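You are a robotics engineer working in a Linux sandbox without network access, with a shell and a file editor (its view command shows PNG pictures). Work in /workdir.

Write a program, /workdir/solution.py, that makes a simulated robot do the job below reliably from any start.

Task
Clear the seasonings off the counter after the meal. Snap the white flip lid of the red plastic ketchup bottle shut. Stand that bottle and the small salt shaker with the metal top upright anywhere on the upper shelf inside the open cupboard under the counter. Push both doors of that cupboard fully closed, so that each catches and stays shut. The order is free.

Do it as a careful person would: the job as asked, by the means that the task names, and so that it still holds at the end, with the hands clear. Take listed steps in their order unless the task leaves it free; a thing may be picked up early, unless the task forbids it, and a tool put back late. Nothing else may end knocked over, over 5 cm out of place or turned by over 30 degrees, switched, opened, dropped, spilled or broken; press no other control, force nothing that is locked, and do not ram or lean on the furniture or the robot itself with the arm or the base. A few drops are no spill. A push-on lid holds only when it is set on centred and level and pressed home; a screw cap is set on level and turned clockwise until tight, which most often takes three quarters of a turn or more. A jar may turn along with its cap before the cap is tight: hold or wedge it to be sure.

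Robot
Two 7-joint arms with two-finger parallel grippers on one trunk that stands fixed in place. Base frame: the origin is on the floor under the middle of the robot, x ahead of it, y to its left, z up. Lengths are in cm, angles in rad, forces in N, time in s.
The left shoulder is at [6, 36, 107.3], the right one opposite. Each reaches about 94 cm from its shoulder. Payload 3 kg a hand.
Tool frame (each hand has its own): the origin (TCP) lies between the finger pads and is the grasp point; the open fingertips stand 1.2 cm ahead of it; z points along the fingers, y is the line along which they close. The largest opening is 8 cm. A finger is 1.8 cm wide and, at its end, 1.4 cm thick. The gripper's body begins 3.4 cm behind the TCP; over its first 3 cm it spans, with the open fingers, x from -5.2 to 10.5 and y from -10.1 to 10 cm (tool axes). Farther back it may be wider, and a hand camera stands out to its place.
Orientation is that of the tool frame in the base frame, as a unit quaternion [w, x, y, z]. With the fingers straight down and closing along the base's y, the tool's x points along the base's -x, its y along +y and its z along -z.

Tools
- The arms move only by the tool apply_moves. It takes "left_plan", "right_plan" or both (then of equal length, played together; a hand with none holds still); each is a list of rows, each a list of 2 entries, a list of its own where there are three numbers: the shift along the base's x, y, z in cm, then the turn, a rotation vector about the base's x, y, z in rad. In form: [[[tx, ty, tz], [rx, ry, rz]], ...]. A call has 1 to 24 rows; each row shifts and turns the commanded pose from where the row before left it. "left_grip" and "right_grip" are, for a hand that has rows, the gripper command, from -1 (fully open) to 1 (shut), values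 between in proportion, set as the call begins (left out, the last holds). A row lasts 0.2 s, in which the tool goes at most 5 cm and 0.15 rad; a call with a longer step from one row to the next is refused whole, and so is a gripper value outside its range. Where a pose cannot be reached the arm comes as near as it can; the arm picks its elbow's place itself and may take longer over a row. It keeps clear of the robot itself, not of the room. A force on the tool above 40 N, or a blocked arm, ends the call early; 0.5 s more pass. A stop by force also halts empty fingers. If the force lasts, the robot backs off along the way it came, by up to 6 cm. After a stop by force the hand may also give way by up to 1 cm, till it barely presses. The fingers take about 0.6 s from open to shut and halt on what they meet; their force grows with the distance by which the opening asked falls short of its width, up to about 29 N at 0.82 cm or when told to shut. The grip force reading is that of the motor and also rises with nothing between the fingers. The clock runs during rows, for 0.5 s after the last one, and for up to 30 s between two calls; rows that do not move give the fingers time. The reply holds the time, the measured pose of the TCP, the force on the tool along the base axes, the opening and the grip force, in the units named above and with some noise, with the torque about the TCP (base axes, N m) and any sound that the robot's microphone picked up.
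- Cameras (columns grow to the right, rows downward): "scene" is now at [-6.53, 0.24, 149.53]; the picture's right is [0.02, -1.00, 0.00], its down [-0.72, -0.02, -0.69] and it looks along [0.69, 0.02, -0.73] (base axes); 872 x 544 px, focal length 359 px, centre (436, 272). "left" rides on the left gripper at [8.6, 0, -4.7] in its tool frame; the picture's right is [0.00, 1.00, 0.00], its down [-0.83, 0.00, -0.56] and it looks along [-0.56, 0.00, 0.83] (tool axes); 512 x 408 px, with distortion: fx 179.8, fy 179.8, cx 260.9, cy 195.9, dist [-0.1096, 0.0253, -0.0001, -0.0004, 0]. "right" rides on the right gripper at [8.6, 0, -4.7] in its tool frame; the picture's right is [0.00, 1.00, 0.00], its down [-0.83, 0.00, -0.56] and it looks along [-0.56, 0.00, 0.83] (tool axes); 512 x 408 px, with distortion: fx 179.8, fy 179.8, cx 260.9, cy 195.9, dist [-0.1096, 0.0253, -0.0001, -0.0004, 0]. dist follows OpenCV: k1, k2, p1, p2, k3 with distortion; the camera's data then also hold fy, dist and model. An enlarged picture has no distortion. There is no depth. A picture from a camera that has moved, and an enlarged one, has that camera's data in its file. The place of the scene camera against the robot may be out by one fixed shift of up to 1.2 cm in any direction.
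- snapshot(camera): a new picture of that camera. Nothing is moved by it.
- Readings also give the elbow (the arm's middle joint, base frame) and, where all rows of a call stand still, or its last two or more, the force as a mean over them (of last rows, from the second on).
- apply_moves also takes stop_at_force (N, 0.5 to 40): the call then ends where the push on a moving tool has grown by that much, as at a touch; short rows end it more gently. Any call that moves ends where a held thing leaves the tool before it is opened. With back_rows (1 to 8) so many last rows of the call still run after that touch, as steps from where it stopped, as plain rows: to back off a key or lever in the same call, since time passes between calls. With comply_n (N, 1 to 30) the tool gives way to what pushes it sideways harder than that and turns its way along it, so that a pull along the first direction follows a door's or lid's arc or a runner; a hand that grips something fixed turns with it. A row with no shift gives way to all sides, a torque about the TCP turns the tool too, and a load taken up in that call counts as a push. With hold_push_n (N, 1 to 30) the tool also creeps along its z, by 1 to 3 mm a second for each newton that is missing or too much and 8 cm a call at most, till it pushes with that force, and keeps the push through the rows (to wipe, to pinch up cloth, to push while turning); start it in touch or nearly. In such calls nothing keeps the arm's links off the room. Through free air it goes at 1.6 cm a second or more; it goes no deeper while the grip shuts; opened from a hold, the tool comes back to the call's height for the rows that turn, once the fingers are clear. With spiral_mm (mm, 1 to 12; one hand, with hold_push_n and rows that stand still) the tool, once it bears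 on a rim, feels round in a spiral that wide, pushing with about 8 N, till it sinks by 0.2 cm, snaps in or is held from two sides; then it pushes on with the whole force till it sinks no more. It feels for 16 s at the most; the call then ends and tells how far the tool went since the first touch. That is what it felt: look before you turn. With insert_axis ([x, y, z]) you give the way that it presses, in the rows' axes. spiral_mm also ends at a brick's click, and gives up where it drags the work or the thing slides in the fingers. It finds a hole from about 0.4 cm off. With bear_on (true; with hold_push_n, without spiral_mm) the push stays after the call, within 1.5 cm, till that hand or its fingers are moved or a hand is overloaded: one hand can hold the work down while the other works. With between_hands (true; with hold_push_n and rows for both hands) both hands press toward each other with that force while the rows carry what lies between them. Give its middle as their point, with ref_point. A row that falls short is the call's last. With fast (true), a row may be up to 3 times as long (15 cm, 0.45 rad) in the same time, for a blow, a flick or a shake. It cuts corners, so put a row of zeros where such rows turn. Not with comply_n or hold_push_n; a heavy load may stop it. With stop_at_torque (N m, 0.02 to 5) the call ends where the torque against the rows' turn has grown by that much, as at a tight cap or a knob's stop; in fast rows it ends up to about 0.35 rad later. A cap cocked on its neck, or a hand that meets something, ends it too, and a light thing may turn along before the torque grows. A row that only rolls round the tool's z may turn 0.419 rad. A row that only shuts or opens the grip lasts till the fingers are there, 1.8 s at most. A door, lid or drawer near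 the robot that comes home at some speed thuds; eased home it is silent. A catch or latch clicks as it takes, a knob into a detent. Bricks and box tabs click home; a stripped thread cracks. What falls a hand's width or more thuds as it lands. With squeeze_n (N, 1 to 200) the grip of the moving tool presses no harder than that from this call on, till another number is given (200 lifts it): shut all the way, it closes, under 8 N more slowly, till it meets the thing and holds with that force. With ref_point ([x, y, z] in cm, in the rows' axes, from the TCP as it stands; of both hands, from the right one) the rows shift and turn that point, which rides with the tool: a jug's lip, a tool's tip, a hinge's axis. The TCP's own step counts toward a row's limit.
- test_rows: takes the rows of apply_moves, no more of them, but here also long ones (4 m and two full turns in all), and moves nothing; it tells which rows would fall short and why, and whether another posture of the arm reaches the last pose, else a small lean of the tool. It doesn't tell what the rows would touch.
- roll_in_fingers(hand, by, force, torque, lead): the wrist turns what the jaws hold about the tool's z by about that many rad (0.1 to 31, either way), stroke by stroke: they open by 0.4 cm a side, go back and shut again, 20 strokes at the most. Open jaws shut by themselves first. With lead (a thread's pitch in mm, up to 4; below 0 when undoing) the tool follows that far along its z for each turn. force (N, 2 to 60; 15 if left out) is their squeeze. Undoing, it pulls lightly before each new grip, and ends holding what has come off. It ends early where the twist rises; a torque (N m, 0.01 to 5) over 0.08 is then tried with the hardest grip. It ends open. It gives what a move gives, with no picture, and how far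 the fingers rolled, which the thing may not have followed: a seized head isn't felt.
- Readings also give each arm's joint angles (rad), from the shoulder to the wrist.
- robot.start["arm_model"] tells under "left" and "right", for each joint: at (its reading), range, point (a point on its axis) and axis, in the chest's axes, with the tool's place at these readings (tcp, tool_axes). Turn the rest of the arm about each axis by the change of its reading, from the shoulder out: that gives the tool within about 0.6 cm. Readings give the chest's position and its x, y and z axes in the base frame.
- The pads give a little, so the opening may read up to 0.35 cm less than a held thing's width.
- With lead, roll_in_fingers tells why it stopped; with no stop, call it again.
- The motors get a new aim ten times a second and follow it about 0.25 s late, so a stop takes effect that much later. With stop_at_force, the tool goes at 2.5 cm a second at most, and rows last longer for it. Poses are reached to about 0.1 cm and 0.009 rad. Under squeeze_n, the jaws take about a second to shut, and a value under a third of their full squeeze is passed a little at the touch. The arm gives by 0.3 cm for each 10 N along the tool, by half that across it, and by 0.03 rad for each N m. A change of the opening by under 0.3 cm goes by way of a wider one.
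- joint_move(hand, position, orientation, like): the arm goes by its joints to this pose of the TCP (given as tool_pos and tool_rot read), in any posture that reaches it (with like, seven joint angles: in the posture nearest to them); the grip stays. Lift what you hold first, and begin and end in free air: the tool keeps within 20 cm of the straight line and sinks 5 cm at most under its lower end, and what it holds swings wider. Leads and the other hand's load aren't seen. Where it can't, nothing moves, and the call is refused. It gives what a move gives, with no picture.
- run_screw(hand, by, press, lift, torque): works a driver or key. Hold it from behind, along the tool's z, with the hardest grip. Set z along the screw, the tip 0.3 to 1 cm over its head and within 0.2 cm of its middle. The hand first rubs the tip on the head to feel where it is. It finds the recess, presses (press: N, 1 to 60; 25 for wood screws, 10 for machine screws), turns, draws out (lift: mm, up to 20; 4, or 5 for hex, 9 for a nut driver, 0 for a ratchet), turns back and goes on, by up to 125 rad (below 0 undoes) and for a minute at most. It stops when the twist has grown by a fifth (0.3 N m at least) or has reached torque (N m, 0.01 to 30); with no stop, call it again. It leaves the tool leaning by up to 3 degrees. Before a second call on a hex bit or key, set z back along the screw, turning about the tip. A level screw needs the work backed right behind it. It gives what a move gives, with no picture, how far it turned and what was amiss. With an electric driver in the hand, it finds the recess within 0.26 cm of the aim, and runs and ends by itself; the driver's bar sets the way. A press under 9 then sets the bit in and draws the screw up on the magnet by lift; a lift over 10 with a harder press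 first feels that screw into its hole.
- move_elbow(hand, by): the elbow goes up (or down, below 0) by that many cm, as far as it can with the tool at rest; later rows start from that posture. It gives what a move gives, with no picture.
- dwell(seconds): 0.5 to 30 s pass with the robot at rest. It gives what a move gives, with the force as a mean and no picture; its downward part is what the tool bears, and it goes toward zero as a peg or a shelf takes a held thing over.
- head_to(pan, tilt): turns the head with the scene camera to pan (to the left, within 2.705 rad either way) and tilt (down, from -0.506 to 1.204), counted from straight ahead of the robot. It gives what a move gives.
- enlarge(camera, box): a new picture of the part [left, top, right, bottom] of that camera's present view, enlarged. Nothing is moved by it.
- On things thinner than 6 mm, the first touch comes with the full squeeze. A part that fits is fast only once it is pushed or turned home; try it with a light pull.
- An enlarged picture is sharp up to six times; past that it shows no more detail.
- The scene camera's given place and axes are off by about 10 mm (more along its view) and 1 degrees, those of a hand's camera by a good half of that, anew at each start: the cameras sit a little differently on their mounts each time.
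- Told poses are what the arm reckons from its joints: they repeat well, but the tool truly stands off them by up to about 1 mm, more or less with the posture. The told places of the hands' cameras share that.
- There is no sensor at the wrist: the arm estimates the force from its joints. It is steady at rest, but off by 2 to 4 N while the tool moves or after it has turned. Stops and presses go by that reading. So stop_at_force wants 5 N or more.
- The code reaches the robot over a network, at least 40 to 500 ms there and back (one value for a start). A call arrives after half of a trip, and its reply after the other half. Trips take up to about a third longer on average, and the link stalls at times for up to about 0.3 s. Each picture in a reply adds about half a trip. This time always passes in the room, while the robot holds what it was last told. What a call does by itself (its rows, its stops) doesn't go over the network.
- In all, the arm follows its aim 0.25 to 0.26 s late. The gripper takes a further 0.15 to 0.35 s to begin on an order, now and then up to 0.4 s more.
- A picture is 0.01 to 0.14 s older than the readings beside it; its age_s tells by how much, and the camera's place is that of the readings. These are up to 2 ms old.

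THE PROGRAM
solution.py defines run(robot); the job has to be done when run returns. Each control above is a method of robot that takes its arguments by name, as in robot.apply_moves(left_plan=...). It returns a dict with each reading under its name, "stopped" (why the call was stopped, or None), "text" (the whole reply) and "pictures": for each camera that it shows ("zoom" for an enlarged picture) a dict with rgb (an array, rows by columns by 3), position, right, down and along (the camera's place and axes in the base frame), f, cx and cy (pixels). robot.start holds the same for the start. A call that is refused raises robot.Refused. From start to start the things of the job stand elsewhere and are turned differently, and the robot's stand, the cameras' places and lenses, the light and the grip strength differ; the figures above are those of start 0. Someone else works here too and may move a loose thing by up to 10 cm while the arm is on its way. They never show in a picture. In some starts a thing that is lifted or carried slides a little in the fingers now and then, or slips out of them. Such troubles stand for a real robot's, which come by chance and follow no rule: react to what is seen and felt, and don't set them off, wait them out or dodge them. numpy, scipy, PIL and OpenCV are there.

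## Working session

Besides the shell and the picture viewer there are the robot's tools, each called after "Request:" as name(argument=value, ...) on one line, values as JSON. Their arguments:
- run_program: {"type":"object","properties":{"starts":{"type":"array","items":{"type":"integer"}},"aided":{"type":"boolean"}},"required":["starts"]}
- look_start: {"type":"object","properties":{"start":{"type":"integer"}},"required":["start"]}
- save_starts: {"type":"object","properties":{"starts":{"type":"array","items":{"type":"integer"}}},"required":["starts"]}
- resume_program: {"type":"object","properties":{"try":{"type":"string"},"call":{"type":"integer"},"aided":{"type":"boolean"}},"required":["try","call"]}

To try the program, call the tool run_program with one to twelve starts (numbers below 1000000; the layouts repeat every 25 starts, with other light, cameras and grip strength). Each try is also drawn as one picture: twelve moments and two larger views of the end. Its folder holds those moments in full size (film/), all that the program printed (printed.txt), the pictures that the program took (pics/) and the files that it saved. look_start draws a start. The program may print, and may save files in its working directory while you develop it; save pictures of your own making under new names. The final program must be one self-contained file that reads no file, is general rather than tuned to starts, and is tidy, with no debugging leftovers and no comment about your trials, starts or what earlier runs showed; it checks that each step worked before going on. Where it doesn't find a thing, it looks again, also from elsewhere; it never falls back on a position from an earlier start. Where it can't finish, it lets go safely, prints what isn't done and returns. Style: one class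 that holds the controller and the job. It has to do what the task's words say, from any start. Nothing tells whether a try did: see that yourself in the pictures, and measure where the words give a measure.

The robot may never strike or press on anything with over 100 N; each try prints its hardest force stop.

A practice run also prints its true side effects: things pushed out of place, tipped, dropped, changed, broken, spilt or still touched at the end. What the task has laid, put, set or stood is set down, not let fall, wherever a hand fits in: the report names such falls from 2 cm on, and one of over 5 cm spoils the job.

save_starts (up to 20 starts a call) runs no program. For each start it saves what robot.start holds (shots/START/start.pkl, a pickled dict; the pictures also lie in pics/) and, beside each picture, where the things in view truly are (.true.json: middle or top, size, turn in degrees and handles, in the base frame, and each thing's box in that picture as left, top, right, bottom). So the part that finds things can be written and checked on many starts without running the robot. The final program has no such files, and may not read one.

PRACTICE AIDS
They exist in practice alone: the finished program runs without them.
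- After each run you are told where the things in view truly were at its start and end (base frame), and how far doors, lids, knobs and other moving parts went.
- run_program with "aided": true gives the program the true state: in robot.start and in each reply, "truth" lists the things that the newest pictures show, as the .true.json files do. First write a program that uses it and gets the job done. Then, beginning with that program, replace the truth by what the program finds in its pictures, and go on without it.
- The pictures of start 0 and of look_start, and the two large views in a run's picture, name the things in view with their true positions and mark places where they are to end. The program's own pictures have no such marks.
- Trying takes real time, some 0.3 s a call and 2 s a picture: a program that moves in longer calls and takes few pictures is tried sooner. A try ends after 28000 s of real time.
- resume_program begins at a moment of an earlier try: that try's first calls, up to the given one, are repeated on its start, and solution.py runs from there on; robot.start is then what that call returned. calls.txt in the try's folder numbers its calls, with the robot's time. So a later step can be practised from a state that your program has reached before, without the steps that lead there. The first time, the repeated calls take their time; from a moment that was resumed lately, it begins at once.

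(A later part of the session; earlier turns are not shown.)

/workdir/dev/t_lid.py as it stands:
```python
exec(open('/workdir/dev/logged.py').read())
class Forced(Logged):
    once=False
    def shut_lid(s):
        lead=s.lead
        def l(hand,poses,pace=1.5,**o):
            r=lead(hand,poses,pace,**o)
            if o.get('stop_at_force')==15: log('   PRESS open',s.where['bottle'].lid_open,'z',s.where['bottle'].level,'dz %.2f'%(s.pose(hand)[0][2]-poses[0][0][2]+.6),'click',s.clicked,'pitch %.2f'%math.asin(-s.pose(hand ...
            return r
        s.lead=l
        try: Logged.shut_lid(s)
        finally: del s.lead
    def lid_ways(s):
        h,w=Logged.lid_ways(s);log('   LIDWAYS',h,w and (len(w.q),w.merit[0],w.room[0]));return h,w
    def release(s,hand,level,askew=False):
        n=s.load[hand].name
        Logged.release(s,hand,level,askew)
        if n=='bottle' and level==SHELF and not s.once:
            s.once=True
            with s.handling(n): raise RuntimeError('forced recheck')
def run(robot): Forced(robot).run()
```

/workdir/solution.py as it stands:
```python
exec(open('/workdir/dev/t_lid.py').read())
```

```bash
cd /workdir; cat src/44_work.py
```

```text
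    # ---------------------------------------------------------- the lid
    def lid_path(self, axes):
        """The TCP's way onto the cap: down behind an open lid and round with it, or in over one that is down."""
        bottle = self.where["bottle"]
        if not bottle.lid_open:
            home = on_lid(bottle, 0, axes, reach=2.0)
            return np.stack([home + 1.4 * UP - 4 * axes[:, :, 2], home + 1.4 * UP, home + 1.2 * UP, home], 1)
        behind = on_lid(bottle, LID_OPEN, axes, off=1.0)
        arc = [on_lid(bottle, angle, axes) for angle in np.linspace(LID_OPEN, 0.35, 7)]
        return np.stack([behind + 4 * UP, behind, *arc, on_lid(bottle, 0, axes, reach=2.3)], 1)

    def lid_ways(self):
        """The better hand for shutting the lid, and its ways to do it."""
        bottle = self.where["bottle"]
        scene = self.blocks(without=["bottle"]), SHUT_HAND
        shut = thing_blocks(make_thing("bottle", bottle.row, bottle.level))

        def make_plan(azimuth, pitch, flip):
            axes = tool_axes(azimuth, pitch, np.pi * (flip > 0.5))
            pos = self.lid_path(axes)[:, [0, 1, 4, 9] if bottle.lid_open else slice(None)]
            near = np.min([tool_clearance(pos[:, step], axes, own, HAND_BALLS)
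                           for step, own in ((1, thing_blocks(bottle)), (2, shut), (3, shut))], 0)
            hooked = np.maximum(axes[:, :, 2] @ heading(bottle.yaw), 0) * bottle.lid_open
            bonus = np.where(near > 0.5, np.minimum(near - 1.5, 0) - 2 * hooked - np.abs(pitch - 0.9) / 2, -FAR)
            return SimpleNamespace(pos=pos, axes=axes[:, None], scenes=[scene] * 4, key=0, bonus=bonus)

        return self.best_ways(make_plan, [-np.pi, 0.4 if bottle.lid_open else 0.05, 0], [np.pi, 1.4, 1])

    def shut_lid(self):
        """Folds the lid down with the shut fingers and presses it till it clicks or is felt to be home already."""
        bottle, (hand, ways) = self.where["bottle"], self.lid_ways()
        if not hand or (ways.merit[0] < 0.5 and bottle.level == COUNTER):
            self.bring_nearer("bottle", HANDS)
            return
        axes = self.begin(hand, ways, SHUT).axes[0]
        self.confirm(hand, "bottle")
        path = [(pos, axes) for pos in self.lid_path(axes[None])[0]]
        with self.handling("bottle"):
            self.slide(hand, path[:2])
            self.slide(hand, path[2:-1], 0.4)
            self.clicked, home = False, path[-1][0]
            firm = self.lead(hand, [(home + 0.6 * UP, axes), (home - 1.4 * UP, axes)], 0.2, stop_at_force=15)
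            flush = firm and not bottle.lid_open and -0.4 < self.pose(hand)[0][2] - home[2] < 0.08
            self.snapped = self.clicked or flush
            self.lead(hand, [(home + 5 * UP, axes)] if bottle.lid_open else path[1::-1])
            if not self.snapped:
                raise RuntimeError("the lid did not click")
        bottle.lid_open = False

    # ---------------------------------------------------------- the doors
    def door_ways(self, name, goal):
        """Ways to swing a door to the goal angle with the shut fingers."""
        side, start, inner = DOORS[name], self.door[name], goal > self.door[name]
        angles = np.r_[start, start, np.linspace(start, goal, int(abs(goal - start) / 0.16) + 2), goal, goal]
        off, back = np.zeros((2, len(angles)))
        off[[0, 1, -2, -1]], back[[0, -1]] = 1.5 if inner else 2.5, 5
        blocks, scenes = self.blocks(without=[name]), []
        for angle, stand_off in zip(angles, off):
            leaf, handle = door_blocks(self.kitchen, side, angle)
            leaf[7] = -1.2
            scenes.append((blocks + [leaf, handle], SHUT_HAND if stand_off else HAND_BALLS))

        def make_plan(radius, height, slant, pitch, roll, follows):
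            height, pos, axes = np.minimum(height, DOOR_TOP - 1.8), [], []
            for step, angle in enumerate(angles):
                facing = self.kitchen[2] - side * (follows * angle + (1 - follows) * (start + goal) / 2)
                axes.append(tool_axes(facing + np.pi * inner + slant, pitch, roll))
                pos.append(on_door(self.kitchen, side, angle, radius, height, axes[-1], inner, off[step])
                           - back[step] * axes[-1][:, :, 2])
            bonus = np.minimum(radius - 30, 0) / 12 - np.maximum(radius - 40, 0) / 5 - np.abs(slant) * np.cos(pitch) / 2
            return SimpleNamespace(pos=np.stack(pos, 1), axes=np.stack(axes, 1), scenes=scenes, key=len(pos) // 2,
                                   bonus=bonus)

        slant = 1.9 if inner else 1.2
        hand, ways = self.best_ways(make_plan, [32 if inner else 14, 44, -slant, -0.2, -np.pi, 0],
                                    [43, 94, slant, 1.7 if goal else 1.1, np.pi, 1])
        return hand, ways, angles

    def swing_door(self, name, goal):
        """Swings a door to the goal angle; at 0 it is pressed home."""
        hand, ways, angles = self.door_ways(name, goal)
        if not hand:
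            raise RuntimeError(f"no hand can swing the {name}")
        way = self.begin(hand, ways, SHUT)
        path = list(zip(way.pos, way.axes))
        self.clicked = False
        self.doubted.add(name)
        if goal:
            stopped = self.lead(hand, path[1:-2], 0.5, stop_at_force=14)
        else:
            near, home = ((way.pos[-3] + depth * heading(self.kitchen[2]), way.axes[-3]) for depth in (-1.2, 2.0))
            stopped = (self.lead(hand, path[1:-3] + [near], 0.5, stop_at_force=14)
                       or self.lead(hand, [home], 0.2, stop_at_force=12))
        here, axes = self.pose(hand)
        fine = np.linspace(2, len(path) - 3, 100)
        apart = np.linalg.norm(np.stack([np.interp(fine, range(len(path)), p) for p in way.pos.T], 1) - here, axis=1)
        self.door[name] = float(np.interp(fine[np.argmin(apart)], range(len(path)), angles))
        if abs(self.door[name] - goal) > 0.07:
            off = way.pos[1] - way.pos[2]
            self.lead(hand, [(here + off, axes), (here + off - 5 * axes[:, 2], axes)])
            raise RuntimeError(f"the {name} is blocked at {math.degrees(self.door[name]):.0f} degrees")
        self.door[name] = goal
        self.lead(hand, path[-2:])
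        if goal == 0 and not (stopped and self.clicked):
            raise RuntimeError(f"the {name} did not click into its catch")
        self.doubted.remove(name)

    def shut_door(self, name):
        while self.door[name] > 0.5:
            self.swing_door(name, max(self.door[name] - 0.62, 0.35))
        self.swing_door(name, 0.0)

    def widest(self, name):
        """How far a door can open before it nears the robot's body."""
        side = DOORS[name]
        for angle in np.arange(self.door[name], np.pi / 2, 0.02):
            edge = placed(door_frame(self.kitchen, side, angle),
                          [[0, -side * DOOR_WIDTH, 72], [-4.6, -side * 43, 72], [0, -side * 38, 72]])
            if distance_to(OWN_BLOCKS, edge[None], np.zeros(3))[0] < 3:
                return angle
        return max(np.pi / 2, self.door[name])

    # ---------------------------------------------------------- carrying
    def grasps(self, hand, name, without=()):
        """Ways to reach for a thing, take it and lift it."""
        kind, thing = THINGS[name], self.where[name]
        first, last = (int(grip_style(pitch, 0)) for pitch in kind.pitches)
        azimuth, style = grid(bearing(thing.foot - SHOULDER[hand]) + np.arange(-1.9, 1.91, 0.12),
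                              np.arange(first, last + 2))
        axes = style_axes(azimuth, style)
        at = np.tile(thing.foot + kind.grip_at * UP, (len(axes), 1))
        own = thing_blocks(thing)
        near = tool_clearance(at, axes, own, OPEN_HAND)
        lens = tool_clearance(at, axes, own, np.array([[*CAMERA_AT, 0]]))
        bonus = np.where(near > 0, np.minimum(near - 0.8, 0) + np.minimum(lens - 1.2, 0) / 3, -FAR)
        if thing.lid_open:
            bonus = np.where(np.cos(azimuth - thing.yaw) > 0.8, bonus, -FAR)
        pos = np.stack([at - 8 * axes[:, :, 2], at - 4 * axes[:, :, 2], at, at + LIFT * UP], 1)
        scene = self.blocks(without=[name, *without]), OPEN_HAND
        ways = strokes(hand, SimpleNamespace(pos=pos, axes=axes[:, None], scenes=[scene] * 4, key=2, bonus=bonus),
                       TIGHT, keep=2500)
        ways.style = style[ways.index]
        return ways

    def free_space(self, feet, name):
        """How far places on a surface are from the cupboard's sides and from all on it but this thing."""
        blocks = [*self.clutter.values(), *(block(self.kitchen, *spans) for spans in FURNITURE[3:5])]
        blocks += [b for other, thing in self.where.items() if other != name for b in thing_blocks(thing)]
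        return distance_to(blocks, (feet[:, None] + 2.5 * UP).astype(np.float32), [0.0])

    def settings(self, hand, name, level, grasp_merit, door=None, liking=None):
        """Ways to bring a thing to a free place on the shelf or the counter, set it down and leave it."""
        kind = THINGS[name]
        scene = self.blocks(without=[name], door=door), OPEN_HAND
        edge = SURFACES[level][0] + kind.radius
        heights, radii = np.array(kind.balls).T

        def make_plan(x, y, azimuth, pitch, flip):
            feet, style = placed(self.kitchen, np.stack([x, y, np.full(len(x), level)], 1)), grip_style(pitch, flip)
            axes, at = style_axes(self.kitchen[2] + azimuth, style), feet + kind.grip_at * UP
            back = -10 * heading(self.kitchen[2] + azimuth) * (level == SHELF)
            pos = np.stack([at + 3.5 * UP + back, at + LIFT * UP + 0.7 * back, at + LIFT * UP, at,
                            at - 4 * axes[:, :, 2], at - 8 * axes[:, :, 2]], 1)
            space = self.free_space(feet, name) - kind.radius
            entering = distance_to(scene[0], (feet + back)[:, None] + np.outer(heights + 3.5, UP), radii)
            bonus = (np.minimum(space - 3.5, 0) / 1.5 + np.minimum(x - edge - 2, 0) + np.minimum(entering - 3, 0)
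                     + np.minimum([grasp_merit.get(s, -FAR) for s in style], ROOMY) - ROOMY)
            bonus = np.where((space > 1.2) & (entering > TIGHT), bonus + (liking(feet) if liking else 0), -FAR)
            return SimpleNamespace(pos=pos, axes=axes[:, None], scenes=[scene] * 6, key=2, bonus=bonus)

        pitches = np.array([min(grasp_merit) // 2 - 0.5, max(grasp_merit) // 2 + 0.5]) * PITCH_STEP
        ways = search(hand, make_plan, [edge + 0.8, -36, -1.3, pitches[0], 0],
                      [edge + (8 if level == SHELF else 20), 36, 1.3, pitches[1], 1], self.rng, 5000)
        ways.style, ways.foot = grip_style(*ways.choice.T[3:]), ways.pos[:, 3] - kind.grip_at * UP
        return ways

    def transfer(self, name, level, without=(), door=None, liking=None):
        """The better hand's grasps and settings for moving a thing to that level; None if no hand can."""
        best = None
        for hand in HANDS:
            grasps = self.grasps(hand, name, without)
            merits = {style: grasps.merit[grasps.style == style].max() for style in set(grasps.style)}
            settings = self.settings(hand, name, level, merits, door, liking) if merits else grasps
            if len(settings.q):
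                merit = settings.merit[0] - 0.3 * (hand in self.parked)
                if not best or merit > best.merit:
                    best = SimpleNamespace(name=name, level=level, liking=liking, hand=hand, grasps=grasps,
                                           settings=settings, merit=merit)
        return best

    def leaving_room(self, name, later):
        """A liking for places on the shelf that leave the later transfer its best ways."""
        ways, radius = picked(later.settings, slice(300)), THINGS[name].radius
        ys, loss = np.arange(-36, 37, 2.0), []
        for y in ys:
            foot = placed(self.kitchen, [SHELF_EDGE + radius + 2.5, y, SHELF])
            blocks = thing_blocks(make_thing(name, [*foot[:2], self.kitchen[2]], SHELF))
            room = np.min([tool_clearance(ways.pos[:, step], ways.axes[:, step], blocks, OPEN_HAND)
                           for step in range(5)], 0)
            room = np.minimum(room, np.linalg.norm(ways.foot - foot, axis=1) - radius - THINGS[later.name].radius)
            loss.append(max((ways.merit + np.minimum(room - ways.room, 0)).max() - ways.merit[0], -4))
        return lambda feet: np.interp(within(self.kitchen, feet)[:, 1], ys, loss)

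    def take_hold(self, hand, name):
        self.grip(hand, SHUT)
        if not THINGS[name].gaps[0] < self.gap(hand) < THINGS[name].gaps[1]:
            raise RuntimeError(f"the fingers did not take the {name} (opening {self.gap(hand):.1f} cm)")

    def check_hold(self, hand):
        if self.gap(hand) < HOLDING:
            raise RuntimeError(f"the {self.load[hand].name} slipped out of the fingers")

    def held_thing(self, hand):
        """The load as it should hang in the fingers."""
        (pos, axes), load = self.pose(hand), self.load[hand]
        return make_thing(load.name, [*pos[:2], bearing(axes[:, 2]) + load.yaw], pos[2] - THINGS[load.name].grip_at,
                          lid_open=load.lid_open)

    def looks_shifted(self, hand):
        """Whether the hand's camera shows the load otherwise than at the last look."""
        self.check_hold(hand)
        load = self.load[hand]
        before, load.view = load.view, self.take(hand)
        return likeness(before, load.view, self.held_thing(hand)) < 0.4

    def lower(self, hand, level):
        """Lowers the load's foot as far as to a level, and tells whether it met something before that."""
        pos, axes = self.pose(hand)
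        met = self.lead(hand, [(pos + (level - self.held_thing(hand).level) * UP, axes)], 0.25, stop_at_force=6)
        self.check_hold(hand)
        return met

    def feel_free(self, hand):
        """Checks that the load, carried low over the surface it came from, has not slid down onto it."""
        pose = self.pose(hand)
        if self.lower(hand, self.load[hand].level + 0.6):
            raise RuntimeError(f"the {self.load[hand].name} slid in the fingers")
        self.slide(hand, [pose])

    def choose_grasp(self, plan):
        """The best of a transfer's grasps from which a route leads on to one of its settings; None if none does."""
        grasps, settings = plan.grasps, picked(plan.settings, slice(600))
        apart = np.linalg.norm(grasps.q[:, None, -1] - settings.q[:, 0], axis=2)
        best = np.array([grasps.merit[grasps.style == style].max() for style in settings.style])
        worth = np.where(grasps.style[:, None] == settings.style,
                         settings.merit + grasps.merit[:, None] - best - 0.3 * apart, -np.inf)
        blocks = self.blocks(plan.hand, without=[plan.name])
        for _ in range(10):
            i, j = np.unravel_index(np.argmax(worth), worth.shape)
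            axes = grasps.axes[i, 0]
            if np.isfinite(worth[i, j]) and find_route(plan.hand, grasps.q[i, -1], settings.q[j, 0], blocks,
                                                       loaded_hand(plan.name, axes), self.rng, axes[2], effort=300):
                return picked(grasps, [i])
            worth -= 0.3 * apart + 1.5 * np.outer(np.linalg.norm(grasps.q[:, -1] - grasps.q[i, -1], axis=1) < 1,
                                                  np.linalg.norm(settings.q[:, 0] - settings.q[j, 0], axis=1) < 1)
        return None

    def pick_up(self, hand, name, grasp):
        """Takes a thing by its top, lifts it a little and checks that it came along."""
        grasp = self.begin(hand, grasp, OPEN)
        self.confirm(hand, name)
        axes, at = grasp.axes[0], self.where[name].foot + THINGS[name].grip_at * UP
        with self.handling(name):
            self.slide(hand, [(at - 5 * axes[:, 2], axes), (at, axes)])
            self.take_hold(hand, name)
        self.note_load(hand, self.where.pop(name), axes)
        self.slide(hand, [(at + LIFT * UP, axes)], 1.0)
        if self.looks_shifted(hand):
            self.feel_free(hand)

    def note_load(self, hand, thing, axes):
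        """Notes what a hand holds, how it holds it and how that looks."""
        self.load[hand] = SimpleNamespace(name=thing.name, level=thing.level, lid_open=thing.lid_open, up=axes[2],
                                          style=int(grip_style(math.asin(-axes[2, 2]), axes[2, 0] + 0.5)),
                                          yaw=thing.yaw - bearing(axes[:, 2]), balls=loaded_hand(thing.name, axes),
                                          view=self.take(hand))

    def glide(self, hand, settings, level):
        """Carries the load straight and low over the counter, to a setting on it or off its edge."""
        (pos, axes), load, part = self.pose(hand), self.load[hand], np.linspace(0, 1, 13)
        if level == COUNTER:
            shift, turned = settings.pos[:, 2] - pos, wrap(bearing(settings.axes[:, 0, :, 2]) - bearing(axes[:, 2]))
            inner = 1.0
        else:
            course, turned = grid(np.linspace(-1.2, 1.2, 13), np.linspace(-1, 1, 9))
            depth, radius = within(self.kitchen, pos)[0] - COUNTER_EDGE, THINGS[load.name].radius
            shift = -heading(self.kitchen[2] + course) * ((depth + radius) / np.cos(course))[:, None]
            inner = max(depth - radius - 0.5, 0) / (depth + radius)
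        ways = self.ways_from_here(hand, pos + shift[:, None] * part[:, None], rot_z(np.outer(turned, part)) @ axes,
                                   load.balls, LIFT - 0.9, -np.linalg.norm(shift, axis=1) / 20)
        if not len(ways.q):
            return
        apart = np.linalg.norm(ways.q[:, None, -1] - settings.q[:, 0], axis=2)
        best = ways.index[np.argmax(ways.merit + (settings.merit - apart).max(1))]
        legs = np.linspace(0, inner, int(inner * np.linalg.norm(shift[best]) / 15) + 2)[1:]
        *stops, end = [(pos + done * shift[best], rot_z(done * turned[best]) @ axes) for done in (*legs, 1.0)]
        for stop in stops:
            self.slide(hand, [stop], 2.0)
            if self.looks_shifted(hand):
                self.feel_free(hand)
        if inner < 1:
            self.slide(hand, [end], 2.0)
            if self.looks_shifted(hand):
                self.slide(hand, [(place + LIFT * UP, held) for place, held in (end, stops[-1])])
                self.feel_free(hand)
                self.slide(hand, [end], 2.0)

    def set_down(self, hand, settings, level):
        """Brings the load low over its place in short legs, a little higher once it looks slid, and leaves it."""
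        way = picked(settings, self.go_to_any(hand, settings.q[:, 0], settings.merit))
        load, axes, rise = self.load[hand], way.axes[0], 0.0
        load.view = self.take(hand)
        for pos in np.linspace(way.pos[1], way.pos[2], 3 if level == SHELF else 1):
            if self.lead(hand, [(pos + rise * UP, axes)], stop_at_force=12):
                self.check_hold(hand)
                self.slide(hand, [(way.pos[0], axes)])
                raise RuntimeError(f"the {load.name} met something on the way to its place")
            if self.looks_shifted(hand):
                rise = 0.7
        self.release(hand, level)

    def release(self, hand, level, askew=False):
        """Lowers the load onto the surface under it, sees to it that it stands upright, and leaves it."""
        name, above = self.load[hand].name, self.pose(hand)
        if not self.lower(hand, level - 1.2):
            self.slide(hand, [above])
            raise RuntimeError(f"the {name} did not meet anything to stand on")
        held = self.held_thing(hand)
        thing = make_thing(name, held.row, level, lid_open=held.lid_open)
        if askew or held.level > level + 0.9:
            with suppress(RuntimeError):
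                self.straighten(hand, thing)
            with suppress(RuntimeError):
                self.park(OTHER[hand])
        self.let_go(hand)
        self.load[hand] = None
        (pos, axes), (aside, rise) = self.pose(hand), grid([0, -0.3, 0.3], [0, 0.3, 0.8])
        back = unit(np.outer(aside, axes[:, 1]) + np.outer(rise, UP) - axes[:, 2])
        places = pos - 3 * axes[:, 2] + back[:, None] * np.array([[0], [2.5], [5]])
        ways = self.ways_from_here(hand, places, axes, OPEN_HAND, -1, -3 * np.hypot(aside, rise))
        self.where[name] = thing
        with self.handling(name):
            self.slide(hand, [(place, axes) for place in (ways.pos[0] if len(ways.q) else places[0])[::2]])
            if name == "bottle" and (askew or held.level > level + 0.25):
                raise RuntimeError("the bottle shifted in the fingers, which may have lifted its lid")
        self.confirm(hand, name)

    def straighten(self, hand, thing):
        """Turns the load upright on its foot, watched by the other hand's camera, and notes where it then stands."""
        height = THINGS[thing.name].height
        for _ in range(3):
            (pos, axes), views = self.pose(hand), []
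            sights = thing.foot + np.outer([0.1, 0.3, 0.6], height * UP)
            for _ in range(2):
                views.append(self.look_at(sights, (0.25, 0.9), 28 + height / 2, views))
                views.append(self.zoom(views[-1], sights, 3 + height / 3))
            foot, lean = find_lean(make_thing(thing.name, self.held_thing(hand).row, thing.level), views,
                                   bearing(axes[:, 2]), self.rng)
            thing.row[:2] = thing.foot[:2] = foot[:2]
            if abs(lean) < 0.08:
                return
            share, across = np.linspace(1, 0.4, 7), heading(bearing(axes[:, 2]) + np.pi / 2)
            turns = Rotation.from_rotvec(np.outer(-lean * np.outer(share, [0, 0.5, 1]), across)).as_matrix()
            turns = turns.reshape(len(share), -1, 3, 3)
            ways = self.ways_from_here(hand, foot + 0.4 * UP + turns @ (pos - foot), turns @ axes, HAND_BALLS, 0.3,
                                       10 * (share - 1))
            if not len(ways.q):
                return
            self.slide(hand, list(zip(ways.pos[0], ways.axes[0])), 0.7)
            self.lower(hand, self.held_thing(hand).level - 2.5)

    def carry(self, plan):
        """Makes a transfer; a thing with no route to the shelf from where it stands goes to a better place first."""
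        self.park(OTHER[plan.hand])
        grasp = self.choose_grasp(plan)
        if not grasp and plan.level == COUNTER:
            raise RuntimeError(f"no route for carrying the {plan.name}")
        if not grasp:
            self.bring_nearer(plan.name, [plan.hand])
            return
        again = self.settings(plan.hand, plan.name, plan.level, {grasp.style[0]: ROOMY}, liking=plan.liking)
        settings = joined([picked(plan.settings, plan.settings.style == grasp.style[0]), again])
        self.pick_up(plan.hand, plan.name, grasp)
        if self.load[plan.hand].level == COUNTER:
            self.glide(plan.hand, settings, plan.level)
        self.set_down(plan.hand, settings, plan.level)

    def bring_nearer(self, name, hands):
        """Moves a thing to a place on the counter that these hands reach with ease."""
        def liking(feet):
            reach = np.min([np.linalg.norm((feet - SHOULDER[hand])[:, :2], axis=1) for hand in hands], 0)
            return -np.abs(reach - 62) / 8

        plan = self.transfer(name, COUNTER, liking=liking)
        if not plan:
            raise RuntimeError(f"no hand can move the {name}")
        self.carry(plan)

    def shelf_merit(self, hand, name, door=None):
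        """How well a hand could set a thing on the shelf if it held it the best way."""
        first, last = (int(grip_style(pitch, 0)) for pitch in THINGS[name].pitches)
        ways = self.settings(hand, name, SHELF, dict.fromkeys(range(first, last + 2), ROOMY), door)
        return ways.merit[0] if len(ways.q) else -FAR

    def make_way(self, names):
        """Opens a door that is ajar farther, if that makes the shelf much easier to reach."""
        def total(door):
            return sum(max(ease(self.transfer(name, SHELF, without=names, door=door)), -3) for name in names)

        name = min(DOORS, key=self.door.get)
        now, widest = total({}), self.widest(name)
        if now < 2.5 * len(names):
            angles = [a for a in {min(0.8, widest), min(0.95, widest)} if a > self.door[name] + 0.15]
            gains = {angle: total({name: angle}) - now - 0.2 * angle for angle in angles}
            if gains and max(gains.values()) > 0.8:
                self.swing_door(name, max(gains, key=gains.get))

    def stow(self, names):
        """Takes one of these things from the counter to the shelf, or nearer to a hand that can.

        The shaker needs more room for the hand, so it goes first unless the bottle is in its way."""
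        self.make_way(names)
        alone = {name: self.transfer(name, SHELF, without=names) for name in names}
        for name, hand in itertools.product(names, HANDS):
            far = np.linalg.norm((self.where[name].foot - SHOULDER[hand])[:2]) > 78
            if far and ease(alone[name]) < 0.8 and self.shelf_merit(hand, name) > ease(alone[name]) + 0.7:
                self.bring_nearer(name, [hand])
                return
        plans = {name: self.transfer(name, SHELF) for name in names}
        name = max(names, key=lambda n: ease(plans[n]) - ease(alone[n]) + 0.6 * (n == "shaker") if plans[n] else -FAR)
        plan = plans[name]
        for other in names:
            if other != name and alone[other]:
                plan = self.transfer(name, SHELF, liking=self.leaving_room(name, alone[other]))
        if not plan:
            raise RuntimeError(f"no hand can take the {name} to the shelf")
        self.carry(plan)
```

```bash
cd /workdir; while [ ! -f /tmp/bash_jobs.1000/82ee8c70328e/rc ]; do sleep 5; done; grep -c OK /tmp/mc2.txt; grep -v OK /tmp/mc2.txt | tail; cat src/*.py > solution.py; python -c "import ast;ast.parse(open('solution.py').read());print('ok')"; awk 'length>120' solution.py | wc -l; python -m pyflakes solution.py 2>&1 | head; cp solution.py dev/solution_v7.py; grep -n "open(\|pickle\|truth" solution.py
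```

```text
92
ok
0
python3.13: No module named pyflakes
```

Request:
run_program(starts=[1000,1001,1002,1003,1004,1005,1006,1007,1008,1009,1010,1011], aided=false)

```text
start 1000: the program ran to its end; ended at 406 s after 214 calls; force stops 0; side effects: none; picture: runs/044_start1000/film.png
truly, at the start (base frame, cm): tomato ketchup bottle flip lid middle [82.9, 4.6, 113.0], turned to 100.0 degrees (shut 0.0, open 150.0); tomato ketchup bottle middle [80.8, 6.3, 101.2], turned -129.0 degrees; top cupboard shelf top [101.0, 16.7, 52.3], turned -90.0 degrees; salt shaker middle [71.5, 33.0, 95.8], turned 22.0 degrees; left cupboard door middle [64.3, 40.5, 51.3], turned to 20.0 degrees (shut 0.0, open 108.0); right cupboard door middle [48.5, -28.0, 51.3], turned to 90.0 degrees (shut 0.0, open 108.0)
truly, at the end (base frame, cm): top cupboard shelf top [101.0, 16.7, 52.3], turned -90.0 degrees; salt shaker middle [78.6, 7.5, 56.7], turned -36.0 degrees; left cupboard door middle [72.2, 39.5, 51.3], turned to -0.0 degrees (shut 0.0, open 108.0); right cupboard door middle [72.2, -6.1, 51.3], turned to -0.0 degrees (shut 0.0, open 108.0)
truly, parts that move: tomato ketchup bottle flip lid turns from 0 (shut) to 150 (open) degrees: 100 at the start, -0 to 100 on the way, -0 at the end; left cupboard door turns from 0 (shut) to 108 (open) degrees: 20 at the start, -0 to 20 on the way, -0 at the end; right cupboard door turns from 0 (shut) to 108 (open) degrees: 90 at the start, 0 to 90 on the way, -0 at the end; kitchen scale tare button slides from 0 (shut) to 2 (open) mm: -0 at the start, -0 to -0 on the way, -0 at the end
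Trouble while trying to put the bottle and the shaker on the shelf: the shaker slid in the fingers
The job is done.

start 1001: the program ran to its end; ended at 472 s after 245 calls; force stops 0; side effects: none; picture: runs/044_start1001/film.png
truly, at the start (base frame, cm): tomato ketchup bottle flip lid middle [72.6, 33.8, 113.0], turned to 100.0 degrees (shut 0.0, open 150.0); tomato ketchup bottle middle [74.7, 32.0, 101.2], turned 48.0 degrees; salt shaker middle [82.9, 24.9, 95.8], turned -16.0 degrees; left cupboard door middle [38.0, 24.7, 51.3], turned to 20.0 degrees (shut 0.0, open 108.0); right cupboard door middle [75.3, -35.0, 51.3], turned to 90.0 degrees (shut 0.0, open 108.0); kitchen scale tare button middle [52.6, 56.1, 93.3], slid to -0.0 (shut 0.0, open 0.2)
truly, at the end (base frame, cm): tomato ketchup bottle flip lid middle [75.8, 10.4, 72.3], turned to -0.0 degrees (shut 0.0, open 150.0); tomato ketchup bottle middle [75.8, 10.5, 62.0], turned 49.0 degrees; top cupboard shelf top [80.8, 33.7, 52.3], turned -45.0 degrees; salt shaker middle [66.5, 16.2, 56.7], turned -25.0 degrees; left cupboard door middle [44.3, 29.5, 51.3], turned to -0.0 degrees (shut 0.0, open 108.0); right cupboard door middle [76.6, -2.8, 51.3], turned to -0.0 degrees (shut 0.0, open 108.0); trivet middle [12.0, 78.5, 92.3], turned -45.0 degrees; oven glove middle [40.8, 86.3, 92.8], turned 50.0 degrees; tea towel middle [31.0, 53.6, 91.7], its own corners [[34.1, 37.2, 91.5], [34.6, 37.5, 91.7], [33.9, 38.2, 91.8], [33.6, 38.2, 91.9]], 26% lying open
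truly, parts that move: tomato ketchup bottle flip lid turns from 0 (shut) to 150 (open) degrees: 100 at the start, -0 to 100 on the way, -0 at the end; left cupboard door turns from 0 (shut) to 108 (open) degrees: 20 at the start, -0 to 45.9 on the way, -0 at the end; right cupboard door turns from 0 (shut) to 108 (open) degrees: 90 at the start, 0 to 90 on the way, -0 at the end; kitchen scale tare button slides from 0 (shut) to 2 (open) mm: -0 at the start, -0 to -0 on the way, -0 at the end; dial turns from 0 (shut) to 355 (open) degrees: 0 at the start, 0 to 0 on the way, 0 at the end
Trouble while trying to put the bottle on the shelf: the bottle slid in the fingers
Trouble while trying to put the bottle down: the bottle shifted in the fingers, which may have lifted its lid
The job is done.

start 1002: the program ran to its end; ended at 517 s after 260 calls; force stops 0; side effects: none; picture: runs/044_start1002/film.png
truly, at the start (base frame, cm): tomato ketchup bottle flip lid middle [80.0, -17.0, 113.0], turned to 100.0 degrees (shut 0.0, open 150.0); tomato ketchup bottle middle [81.9, -19.0, 101.2], turned 43.0 degrees; salt shaker middle [73.0, -24.8, 95.8], turned -146.0 degrees; left cupboard door middle [54.3, 10.5, 51.3], turned to 20.0 degrees (shut 0.0, open 108.0); right cupboard door middle [38.5, -58.0, 51.3], turned to 90.0 degrees (shut 0.0, open 108.0)
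truly, at the end (base frame, cm): tomato ketchup bottle flip lid middle [70.6, -32.4, 72.3], turned to -0.0 degrees (shut 0.0, open 150.0); tomato ketchup bottle middle [70.6, -32.3, 62.0], turned 10.0 degrees; left cupboard door middle [62.2, 9.5, 51.3], turned to -0.0 degrees (shut 0.0, open 108.0); right cupboard door middle [62.2, -36.1, 51.3], turned to -0.0 degrees (shut 0.0, open 108.0)
truly, parts that move: tomato ketchup bottle flip lid turns from 0 (shut) to 150 (open) degrees: 100 at the start, -0 to 100 on the way, -0 at the end; left cupboard door turns from 0 (shut) to 108 (open) degrees: 20 at the start, -0 to 20 on the way, -0 at the end; right cupboard door turns from 0 (shut) to 108 (open) degrees: 90 at the start, 0 to 90 on the way, -0 at the end; kitchen scale tare button slides from 0 (shut) to 2 (open) mm: -0 at the start, -0 to -0 on the way, -0 at the end; top drawer slides from 0 (shut) to 475 (open) mm: 0 at the start, 0 to 0 on the way, 0 at the end
Trouble while trying to put the bottle and the shaker on the shelf: the shaker slid in the fingers
Trouble while trying to put the bottle on the shelf: the bottle slid in the fingers
Trouble while trying to put the bottle down: the bottle shifted in the fingers, which may have lifted its lid
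The job is done.

start 1003: the program ran to its end; ended at 344 s after 184 calls; force stops 0; side effects: none; picture: runs/044_start1003/film.png
truly, at the start (base frame, cm): tomato ketchup bottle flip lid middle [89.8, 12.9, 113.0], turned to 100.0 degrees (shut 0.0, open 150.0); tomato ketchup bottle middle [87.1, 13.6, 101.2], turned -104.0 degrees; top cupboard shelf top [96.0, 21.7, 52.3], turned -90.0 degrees; salt shaker middle [96.6, 20.2, 95.8], turned -144.0 degrees; left cupboard door middle [59.4, 45.5, 51.3], turned to 20.0 degrees (shut 0.0, open 108.0); right cupboard door middle [43.5, -23.0, 51.3], turned to 90.0 degrees (shut 0.0, open 108.0)
truly, at the end (base frame, cm): tomato ketchup bottle middle [76.6, -6.8, 62.0], turned -130.0 degrees; top cupboard shelf top [96.0, 21.7, 52.3], turned -90.0 degrees; salt shaker middle [74.1, 16.4, 56.7], turned -87.0 degrees; left cupboard door middle [67.2, 44.5, 51.3], turned to -0.0 degrees (shut 0.0, open 108.0); right cupboard door middle [67.2, -1.1, 51.3], turned to -0.0 degrees (shut 0.0, open 108.0)
truly, parts that move: tomato ketchup bottle flip lid turns from 0 (shut) to 150 (open) degrees: 100 at the start, -0 to 100 on the way, -0 at the end; left cupboard door turns from 0 (shut) to 108 (open) degrees: 20 at the start, -0 to 20 on the way, -0 at the end; right cupboard door turns from 0 (shut) to 108 (open) degrees: 90 at the start, 0 to 90 on the way, -0 at the end; kitchen scale tare button slides from 0 (shut) to 2 (open) mm: -0 at the start, -0 to -0 on the way, -0 at the end; dial turns from 0 (shut) to 355 (open) degrees: 0 at the start, 0 to 0 on the way, 0 at the end
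The job is done.

start 1004: the program ran to its end; ended at 362 s after 188 calls; force stops 0; side effects: none; picture: runs/044_start1004/film.png
truly, at the start (base frame, cm): tomato ketchup bottle flip lid middle [83.2, 48.9, 113.0], turned to 100.0 degrees (shut 0.0, open 150.0); tomato ketchup bottle middle [85.8, 48.4, 101.2], turned 78.0 degrees; top cupboard shelf top [87.9, 40.8, 52.3], turned -45.0 degrees; salt shaker middle [76.8, 42.9, 95.8], turned 116.0 degrees; left cupboard door middle [45.1, 31.7, 51.3], turned to 20.0 degrees (shut 0.0, open 108.0); right cupboard door middle [82.4, -27.9, 51.3], turned to 90.0 degrees (shut 0.0, open 108.0)
truly, at the end (base frame, cm): tomato ketchup bottle flip lid middle [83.5, 17.3, 72.3], turned to -0.0 degrees (shut 0.0, open 150.0); tomato ketchup bottle middle [83.5, 17.3, 62.0], turned 88.0 degrees; top cupboard shelf top [87.9, 40.8, 52.3], turned -45.0 degrees; salt shaker middle [74.6, 21.7, 56.7], turned 140.0 degrees; left cupboard door middle [51.4, 36.5, 51.3], turned to -0.0 degrees (shut 0.0, open 108.0); right cupboard door middle [83.6, 4.3, 51.3], turned to -0.0 degrees (shut 0.0, open 108.0)
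truly, parts that move: tomato ketchup bottle flip lid turns from 0 (shut) to 150 (open) degrees: 100 at the start, -0 to 100 on the way, -0 at the end; left cupboard door turns from 0 (shut) to 108 (open) degrees: 20 at the start, -0 to 45.8 on the way, -0 at the end; right cupboard door turns from 0 (shut) to 108 (open) degrees: 90 at the start, 0 to 90 on the way, -0 at the end; kitchen scale tare button slides from 0 (shut) to 2 (open) mm: -0 at the start, -0 to -0 on the way, -0 at the end; dial turns from 0 (shut) to 355 (open) degrees: 0 at the start, 0 to 0 on the way, 0 at the end
The job is done.

start 1005: the program ran to its end; ended at 465 s after 248 calls; force stops 0; side effects: none; picture: runs/044_start1005/film.png
truly, at the start (base frame, cm): tomato ketchup bottle flip lid middle [59.1, -0.9, 113.0], turned to 100.0 degrees (shut 0.0, open 150.0); tomato ketchup bottle middle [61.4, -2.4, 101.2], turned 57.0 degrees; salt shaker middle [81.3, -10.9, 95.8], turned -7.0 degrees; left cupboard door middle [54.3, 10.5, 51.3], turned to 20.0 degrees (shut 0.0, open 108.0); right cupboard door middle [38.5, -58.0, 51.3], turned to 90.0 degrees (shut 0.0, open 108.0)
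truly, at the end (base frame, cm): tomato ketchup bottle flip lid middle [72.1, -30.5, 72.3], turned to -0.0 degrees (shut 0.0, open 150.0); tomato ketchup bottle middle [72.1, -30.5, 62.0], turned -91.0 degrees; salt shaker middle [68.7, -41.7, 56.7], turned -92.0 degrees; left cupboard door middle [62.2, 9.5, 51.3], turned to -0.0 degrees (shut 0.0, open 108.0); right cupboard door middle [62.2, -36.1, 51.3], turned to -0.0 degrees (shut 0.0, open 108.0)
truly, parts that move: tomato ketchup bottle flip lid turns from 0 (shut) to 150 (open) degrees: 100 at the start, -0 to 100 on the way, -0 at the end; left cupboard door turns from 0 (shut) to 108 (open) degrees: 20 at the start, -0 to 20 on the way, -0 at the end; right cupboard door turns from 0 (shut) to 108 (open) degrees: 90 at the start, 0 to 90 on the way, -0 at the end; kitchen scale tare button slides from 0 (shut) to 2 (open) mm: -0 at the start, -0 to -0 on the way, -0 at the end
Trouble while trying to put the bottle and the shaker on the shelf: the shaker is not seen where it should be
Trouble while trying to put the bottle on the shelf: the bottle shifted in the fingers, which may have lifted its lid
The job is done.

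start 1006: the program ran to its end; ended at 479 s after 206 calls; force stops 0; side effects: none; picture: runs/044_start1006/film.png
truly, at the start (base frame, cm): tomato ketchup bottle flip lid middle [85.0, 6.7, 113.0], turned to 100.0 degrees (shut 0.0, open 150.0); tomato ketchup bottle middle [83.7, 9.1, 101.2], turned -151.0 degrees; top cupboard shelf top [96.0, 11.7, 52.3], turned -90.0 degrees; salt shaker middle [83.6, 23.3, 95.8], turned 56.0 degrees; left cupboard door middle [59.3, 35.5, 51.3], turned to 20.0 degrees (shut 0.0, open 108.0); right cupboard door middle [43.5, -33.0, 51.3], turned to 90.0 degrees (shut 0.0, open 108.0)
truly, at the end (base frame, cm): tomato ketchup bottle flip lid middle [76.2, -10.0, 72.3], turned to -0.0 degrees (shut 0.0, open 150.0); tomato ketchup bottle middle [76.2, -10.1, 62.0], turned 178.0 degrees; top cupboard shelf top [96.0, 11.7, 52.3], turned -90.0 degrees; salt shaker middle [73.9, 2.5, 56.7], turned 100.0 degrees; left cupboard door middle [67.2, 34.5, 51.3], turned to -0.0 degrees (shut 0.0, open 108.0); right cupboard door middle [67.2, -11.1, 51.3], turned to -0.0 degrees (shut 0.0, open 108.0)
truly, parts that move: tomato ketchup bottle flip lid turns from 0 (shut) to 150 (open) degrees: 100 at the start, -0 to 100 on the way, -0 at the end; left cupboard door turns from 0 (shut) to 108 (open) degrees: 20 at the start, -0 to 20 on the way, -0 at the end; right cupboard door turns from 0 (shut) to 108 (open) degrees: 90 at the start, 0 to 90 on the way, -0 at the end; kitchen scale tare button slides from 0 (shut) to 2 (open) mm: -0 at the start, -0 to -0 on the way, -0 at the end; top drawer slides from 0 (shut) to 475 (open) mm: 0 at the start, 0 to 0 on the way, 0 at the end
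Trouble while trying to put the bottle on the shelf: the bottle shifted in the fingers, which may have lifted its lid
The job is done.

start 1007: the program ran to its end; ended at 362 s after 199 calls; force stops 0; side effects: none; picture: runs/044_start1007/film.png
truly, at the start (base frame, cm): tomato ketchup bottle flip lid middle [85.3, -63.7, 113.0], turned to 100.0 degrees (shut 0.0, open 150.0); tomato ketchup bottle middle [83.2, -61.9, 101.2], turned -131.0 degrees; salt shaker middle [65.8, -73.6, 95.8], turned 33.0 degrees; left cupboard door middle [81.2, -31.0, 51.3], turned to 20.0 degrees (shut 0.0, open 108.0); right cupboard door middle [21.6, -68.2, 51.3], turned to 90.0 degrees (shut 0.0, open 108.0)
truly, at the end (base frame, cm): tomato ketchup bottle flip lid middle [67.8, -70.4, 72.3], turned to -0.0 degrees (shut 0.0, open 150.0); tomato ketchup bottle middle [67.9, -70.5, 62.0], turned -148.0 degrees; salt shaker middle [57.7, -75.3, 56.7], turned 16.0 degrees; left cupboard door middle [86.0, -37.3, 51.3], turned to -0.0 degrees (shut 0.0, open 108.0); right cupboard door middle [23.1, -67.0, 51.3], turned to 85.1 degrees (shut 0.0, open 108.0)
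truly, parts that move: tomato ketchup bottle flip lid turns from 0 (shut) to 150 (open) degrees: 100 at the start, -0 to 100 on the way, -0 at the end; left cupboard door turns from 0 (shut) to 108 (open) degrees: 20 at the start, -0 to 20 on the way, -0 at the end; right cupboard door turns from 0 (shut) to 108 (open) degrees: 90 at the start, 85 to 90 on the way, 85.1 at the end; kitchen scale tare button slides from 0 (shut) to 2 (open) mm: -0 at the start, -0 to -0 on the way, -0 at the end
Trouble while trying to shut the right door: the right door is blocked at 86 degrees
Trouble while trying to shut the right door: the right door is blocked at 85 degrees
Trouble while trying to shut the right door: the right door is blocked at 85 degrees
Not done: shut the right door

start 1008: the program ran to its end; ended at 368 s after 179 calls; force stops 0; side effects: none; picture: runs/044_start1008/film.png
truly, at the start (base frame, cm): tomato ketchup bottle flip lid middle [82.1, 3.0, 113.0], turned to 100.0 degrees (shut 0.0, open 150.0); tomato ketchup bottle middle [79.5, 2.3, 101.2], turned -75.0 degrees; top cupboard shelf top [101.0, -23.3, 52.3], turned -90.0 degrees; salt shaker middle [91.5, -28.9, 95.8], turned -166.0 degrees; left cupboard door middle [64.3, 0.5, 51.3], turned to 20.0 degrees (shut 0.0, open 108.0); right cupboard door middle [48.5, -68.0, 51.3], turned to 90.0 degrees (shut 0.0, open 108.0)
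truly, at the end (base frame, cm): tomato ketchup bottle flip lid middle [81.3, -40.8, 72.3], turned to -0.0 degrees (shut 0.0, open 150.0); tomato ketchup bottle middle [81.3, -40.8, 62.0], turned -108.0 degrees; salt shaker middle [78.7, -50.9, 56.7], turned 173.0 degrees; left cupboard door middle [72.2, -0.5, 51.3], turned to -0.0 degrees (shut 0.0, open 108.0); right cupboard door middle [72.2, -46.1, 51.3], turned to -0.0 degrees (shut 0.0, open 108.0)
truly, parts that move: tomato ketchup bottle flip lid turns from 0 (shut) to 150 (open) degrees: 100 at the start, -0 to 100 on the way, -0 at the end; left cupboard door turns from 0 (shut) to 108 (open) degrees: 20 at the start, -0 to 20 on the way, -0 at the end; right cupboard door turns from 0 (shut) to 108 (open) degrees: 90 at the start, 0 to 90 on the way, -0 at the end; kitchen scale tare button slides from 0 (shut) to 2 (open) mm: -0 at the start, -0 to -0 on the way, -0 at the end
The job is done.

start 1009: the program ran to its end; ended at 373 s after 181 calls; force stops 0; side effects: none; picture: runs/044_start1009/film.png
truly, at the start (base frame, cm): tomato ketchup bottle flip lid middle [71.1, 58.8, 113.0], turned to 100.0 degrees (shut 0.0, open 150.0); tomato ketchup bottle middle [70.8, 61.5, 101.2], turned -173.0 degrees; top cupboard shelf top [73.7, 83.3, 52.3], turned -45.0 degrees; salt shaker middle [61.2, 77.4, 95.8], turned -157.0 degrees; left cupboard door middle [30.9, 74.2, 51.3], turned to 20.0 degrees (shut 0.0, open 108.0); right cupboard door middle [68.2, 14.6, 51.3], turned to 90.0 degrees (shut 0.0, open 108.0)
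truly, at the end (base frame, cm): tomato ketchup bottle flip lid middle [74.2, 54.9, 72.3], turned to -0.0 degrees (shut 0.0, open 150.0); tomato ketchup bottle middle [74.2, 54.9, 62.0], turned -173.0 degrees; top cupboard shelf top [73.7, 83.3, 52.3], turned -45.0 degrees; salt shaker middle [65.6, 60.4, 56.7], turned -134.0 degrees; left cupboard door middle [37.2, 79.0, 51.3], turned to -0.0 degrees (shut 0.0, open 108.0); right cupboard door middle [69.5, 46.8, 51.3], turned to -0.0 degrees (shut 0.0, open 108.0)
truly, parts that move: tomato ketchup bottle flip lid turns from 0 (shut) to 150 (open) degrees: 100 at the start, -0 to 100 on the way, -0 at the end; left cupboard door turns from 0 (shut) to 108 (open) degrees: 20 at the start, -0 to 20 on the way, -0 at the end; right cupboard door turns from 0 (shut) to 108 (open) degrees: 90 at the start, 0 to 90 on the way, -0 at the end; kitchen scale tare button slides from 0 (shut) to 2 (open) mm: -0 at the start, -0 to -0 on the way, -0 at the end
The job is done.

start 1010: the program ran to its end; ended at 343 s after 178 calls; force stops 0; side effects: none; picture: runs/044_start1010/film.png
truly, at the start (base frame, cm): tomato ketchup bottle flip lid middle [67.5, 7.6, 113.0], turned to 100.0 degrees (shut 0.0, open 150.0); tomato ketchup bottle middle [68.5, 10.1, 101.2], turned 159.0 degrees; salt shaker middle [65.6, 19.3, 95.8], turned 73.0 degrees; left cupboard door middle [59.3, 45.5, 51.3], turned to 20.0 degrees (shut 0.0, open 108.0); right cupboard door middle [43.5, -23.0, 51.3], turned to 90.0 degrees (shut 0.0, open 108.0)
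truly, at the end (base frame, cm): tomato ketchup bottle flip lid middle [77.1, 6.9, 72.3], turned to -0.0 degrees (shut 0.0, open 150.0); tomato ketchup bottle middle [77.1, 6.9, 62.0], turned -82.0 degrees; top cupboard shelf top [96.0, 21.7, 52.3], turned -90.0 degrees; salt shaker middle [74.2, 16.5, 56.7], turned -142.0 degrees; left cupboard door middle [67.2, 44.5, 51.3], turned to -0.0 degrees (shut 0.0, open 108.0); right cupboard door middle [67.2, -1.1, 51.3], turned to -0.0 degrees (shut 0.0, open 108.0)
truly, parts that move: tomato ketchup bottle flip lid turns from 0 (shut) to 150 (open) degrees: 100 at the start, -0 to 100 on the way, -0 at the end; left cupboard door turns from 0 (shut) to 108 (open) degrees: 20 at the start, -0 to 20 on the way, -0 at the end; right cupboard door turns from 0 (shut) to 108 (open) degrees: 90 at the start, 0 to 90 on the way, -0 at the end; kitchen scale tare button slides from 0 (shut) to 2 (open) mm: -0 at the start, -0 to -0 on the way, -0 at the end
The job is done.

start 1011: the program ran to its end; ended at 408 s after 190 calls; force stops 0; side effects: none; picture: runs/044_start1011/film.png
truly, at the start (base frame, cm): tomato ketchup bottle flip lid middle [81.0, 36.9, 113.0], turned to 100.0 degrees (shut 0.0, open 150.0); tomato ketchup bottle middle [81.1, 39.7, 101.2], turned 178.0 degrees; salt shaker middle [60.7, 26.1, 95.8], turned 72.0 degrees; left cupboard door middle [45.1, 24.7, 51.3], turned to 20.0 degrees (shut 0.0, open 108.0); right cupboard door middle [82.4, -35.0, 51.3], turned to 90.0 degrees (shut 0.0, open 108.0); kitchen scale tare button middle [59.7, 56.1, 93.3], slid to -0.0 (shut 0.0, open 0.2); tea towel middle [38.1, 53.6, 91.7], its own corners [[41.2, 37.2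, 91.5], [41.7, 37.5, 91.7], [40.9, 38.2, 91.8], [40.6, 38.2, 91.9]], 26% lying open
truly, at the end (base frame, cm): tomato ketchup bottle flip lid middle [83.0, 10.1, 72.3], turned to -0.0 degrees (shut 0.0, open 150.0); tomato ketchup bottle middle [83.0, 10.1, 62.0], turned 120.0 degrees; top cupboard shelf top [87.9, 33.7, 52.3], turned -45.0 degrees; salt shaker middle [74.4, 15.9, 56.7], turned 43.0 degrees; left cupboard door middle [51.4, 29.5, 51.3], turned to -0.0 degrees (shut 0.0, open 108.0); right cupboard door middle [83.6, -2.8, 51.3], turned to -0.0 degrees (shut 0.0, open 108.0)
truly, parts that move: tomato ketchup bottle flip lid turns from 0 (shut) to 150 (open) degrees: 100 at the start, -0 to 100 on the way, -0 at the end; left cupboard door turns from 0 (shut) to 108 (open) degrees: 20 at the start, -0 to 54.7 on the way, -0 at the end; right cupboard door turns from 0 (shut) to 108 (open) degrees: 90 at the start, 0 to 90 on the way, -0 at the end; kitchen scale tare button slides from 0 (shut) to 2 (open) mm: -0 at the start, -0 to -0 on the way, -0 at the end; dial turns from 0 (shut) to 355 (open) degrees: 0 at the start, 0 to 0 on the way, 0 at the end
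The job is done.
```

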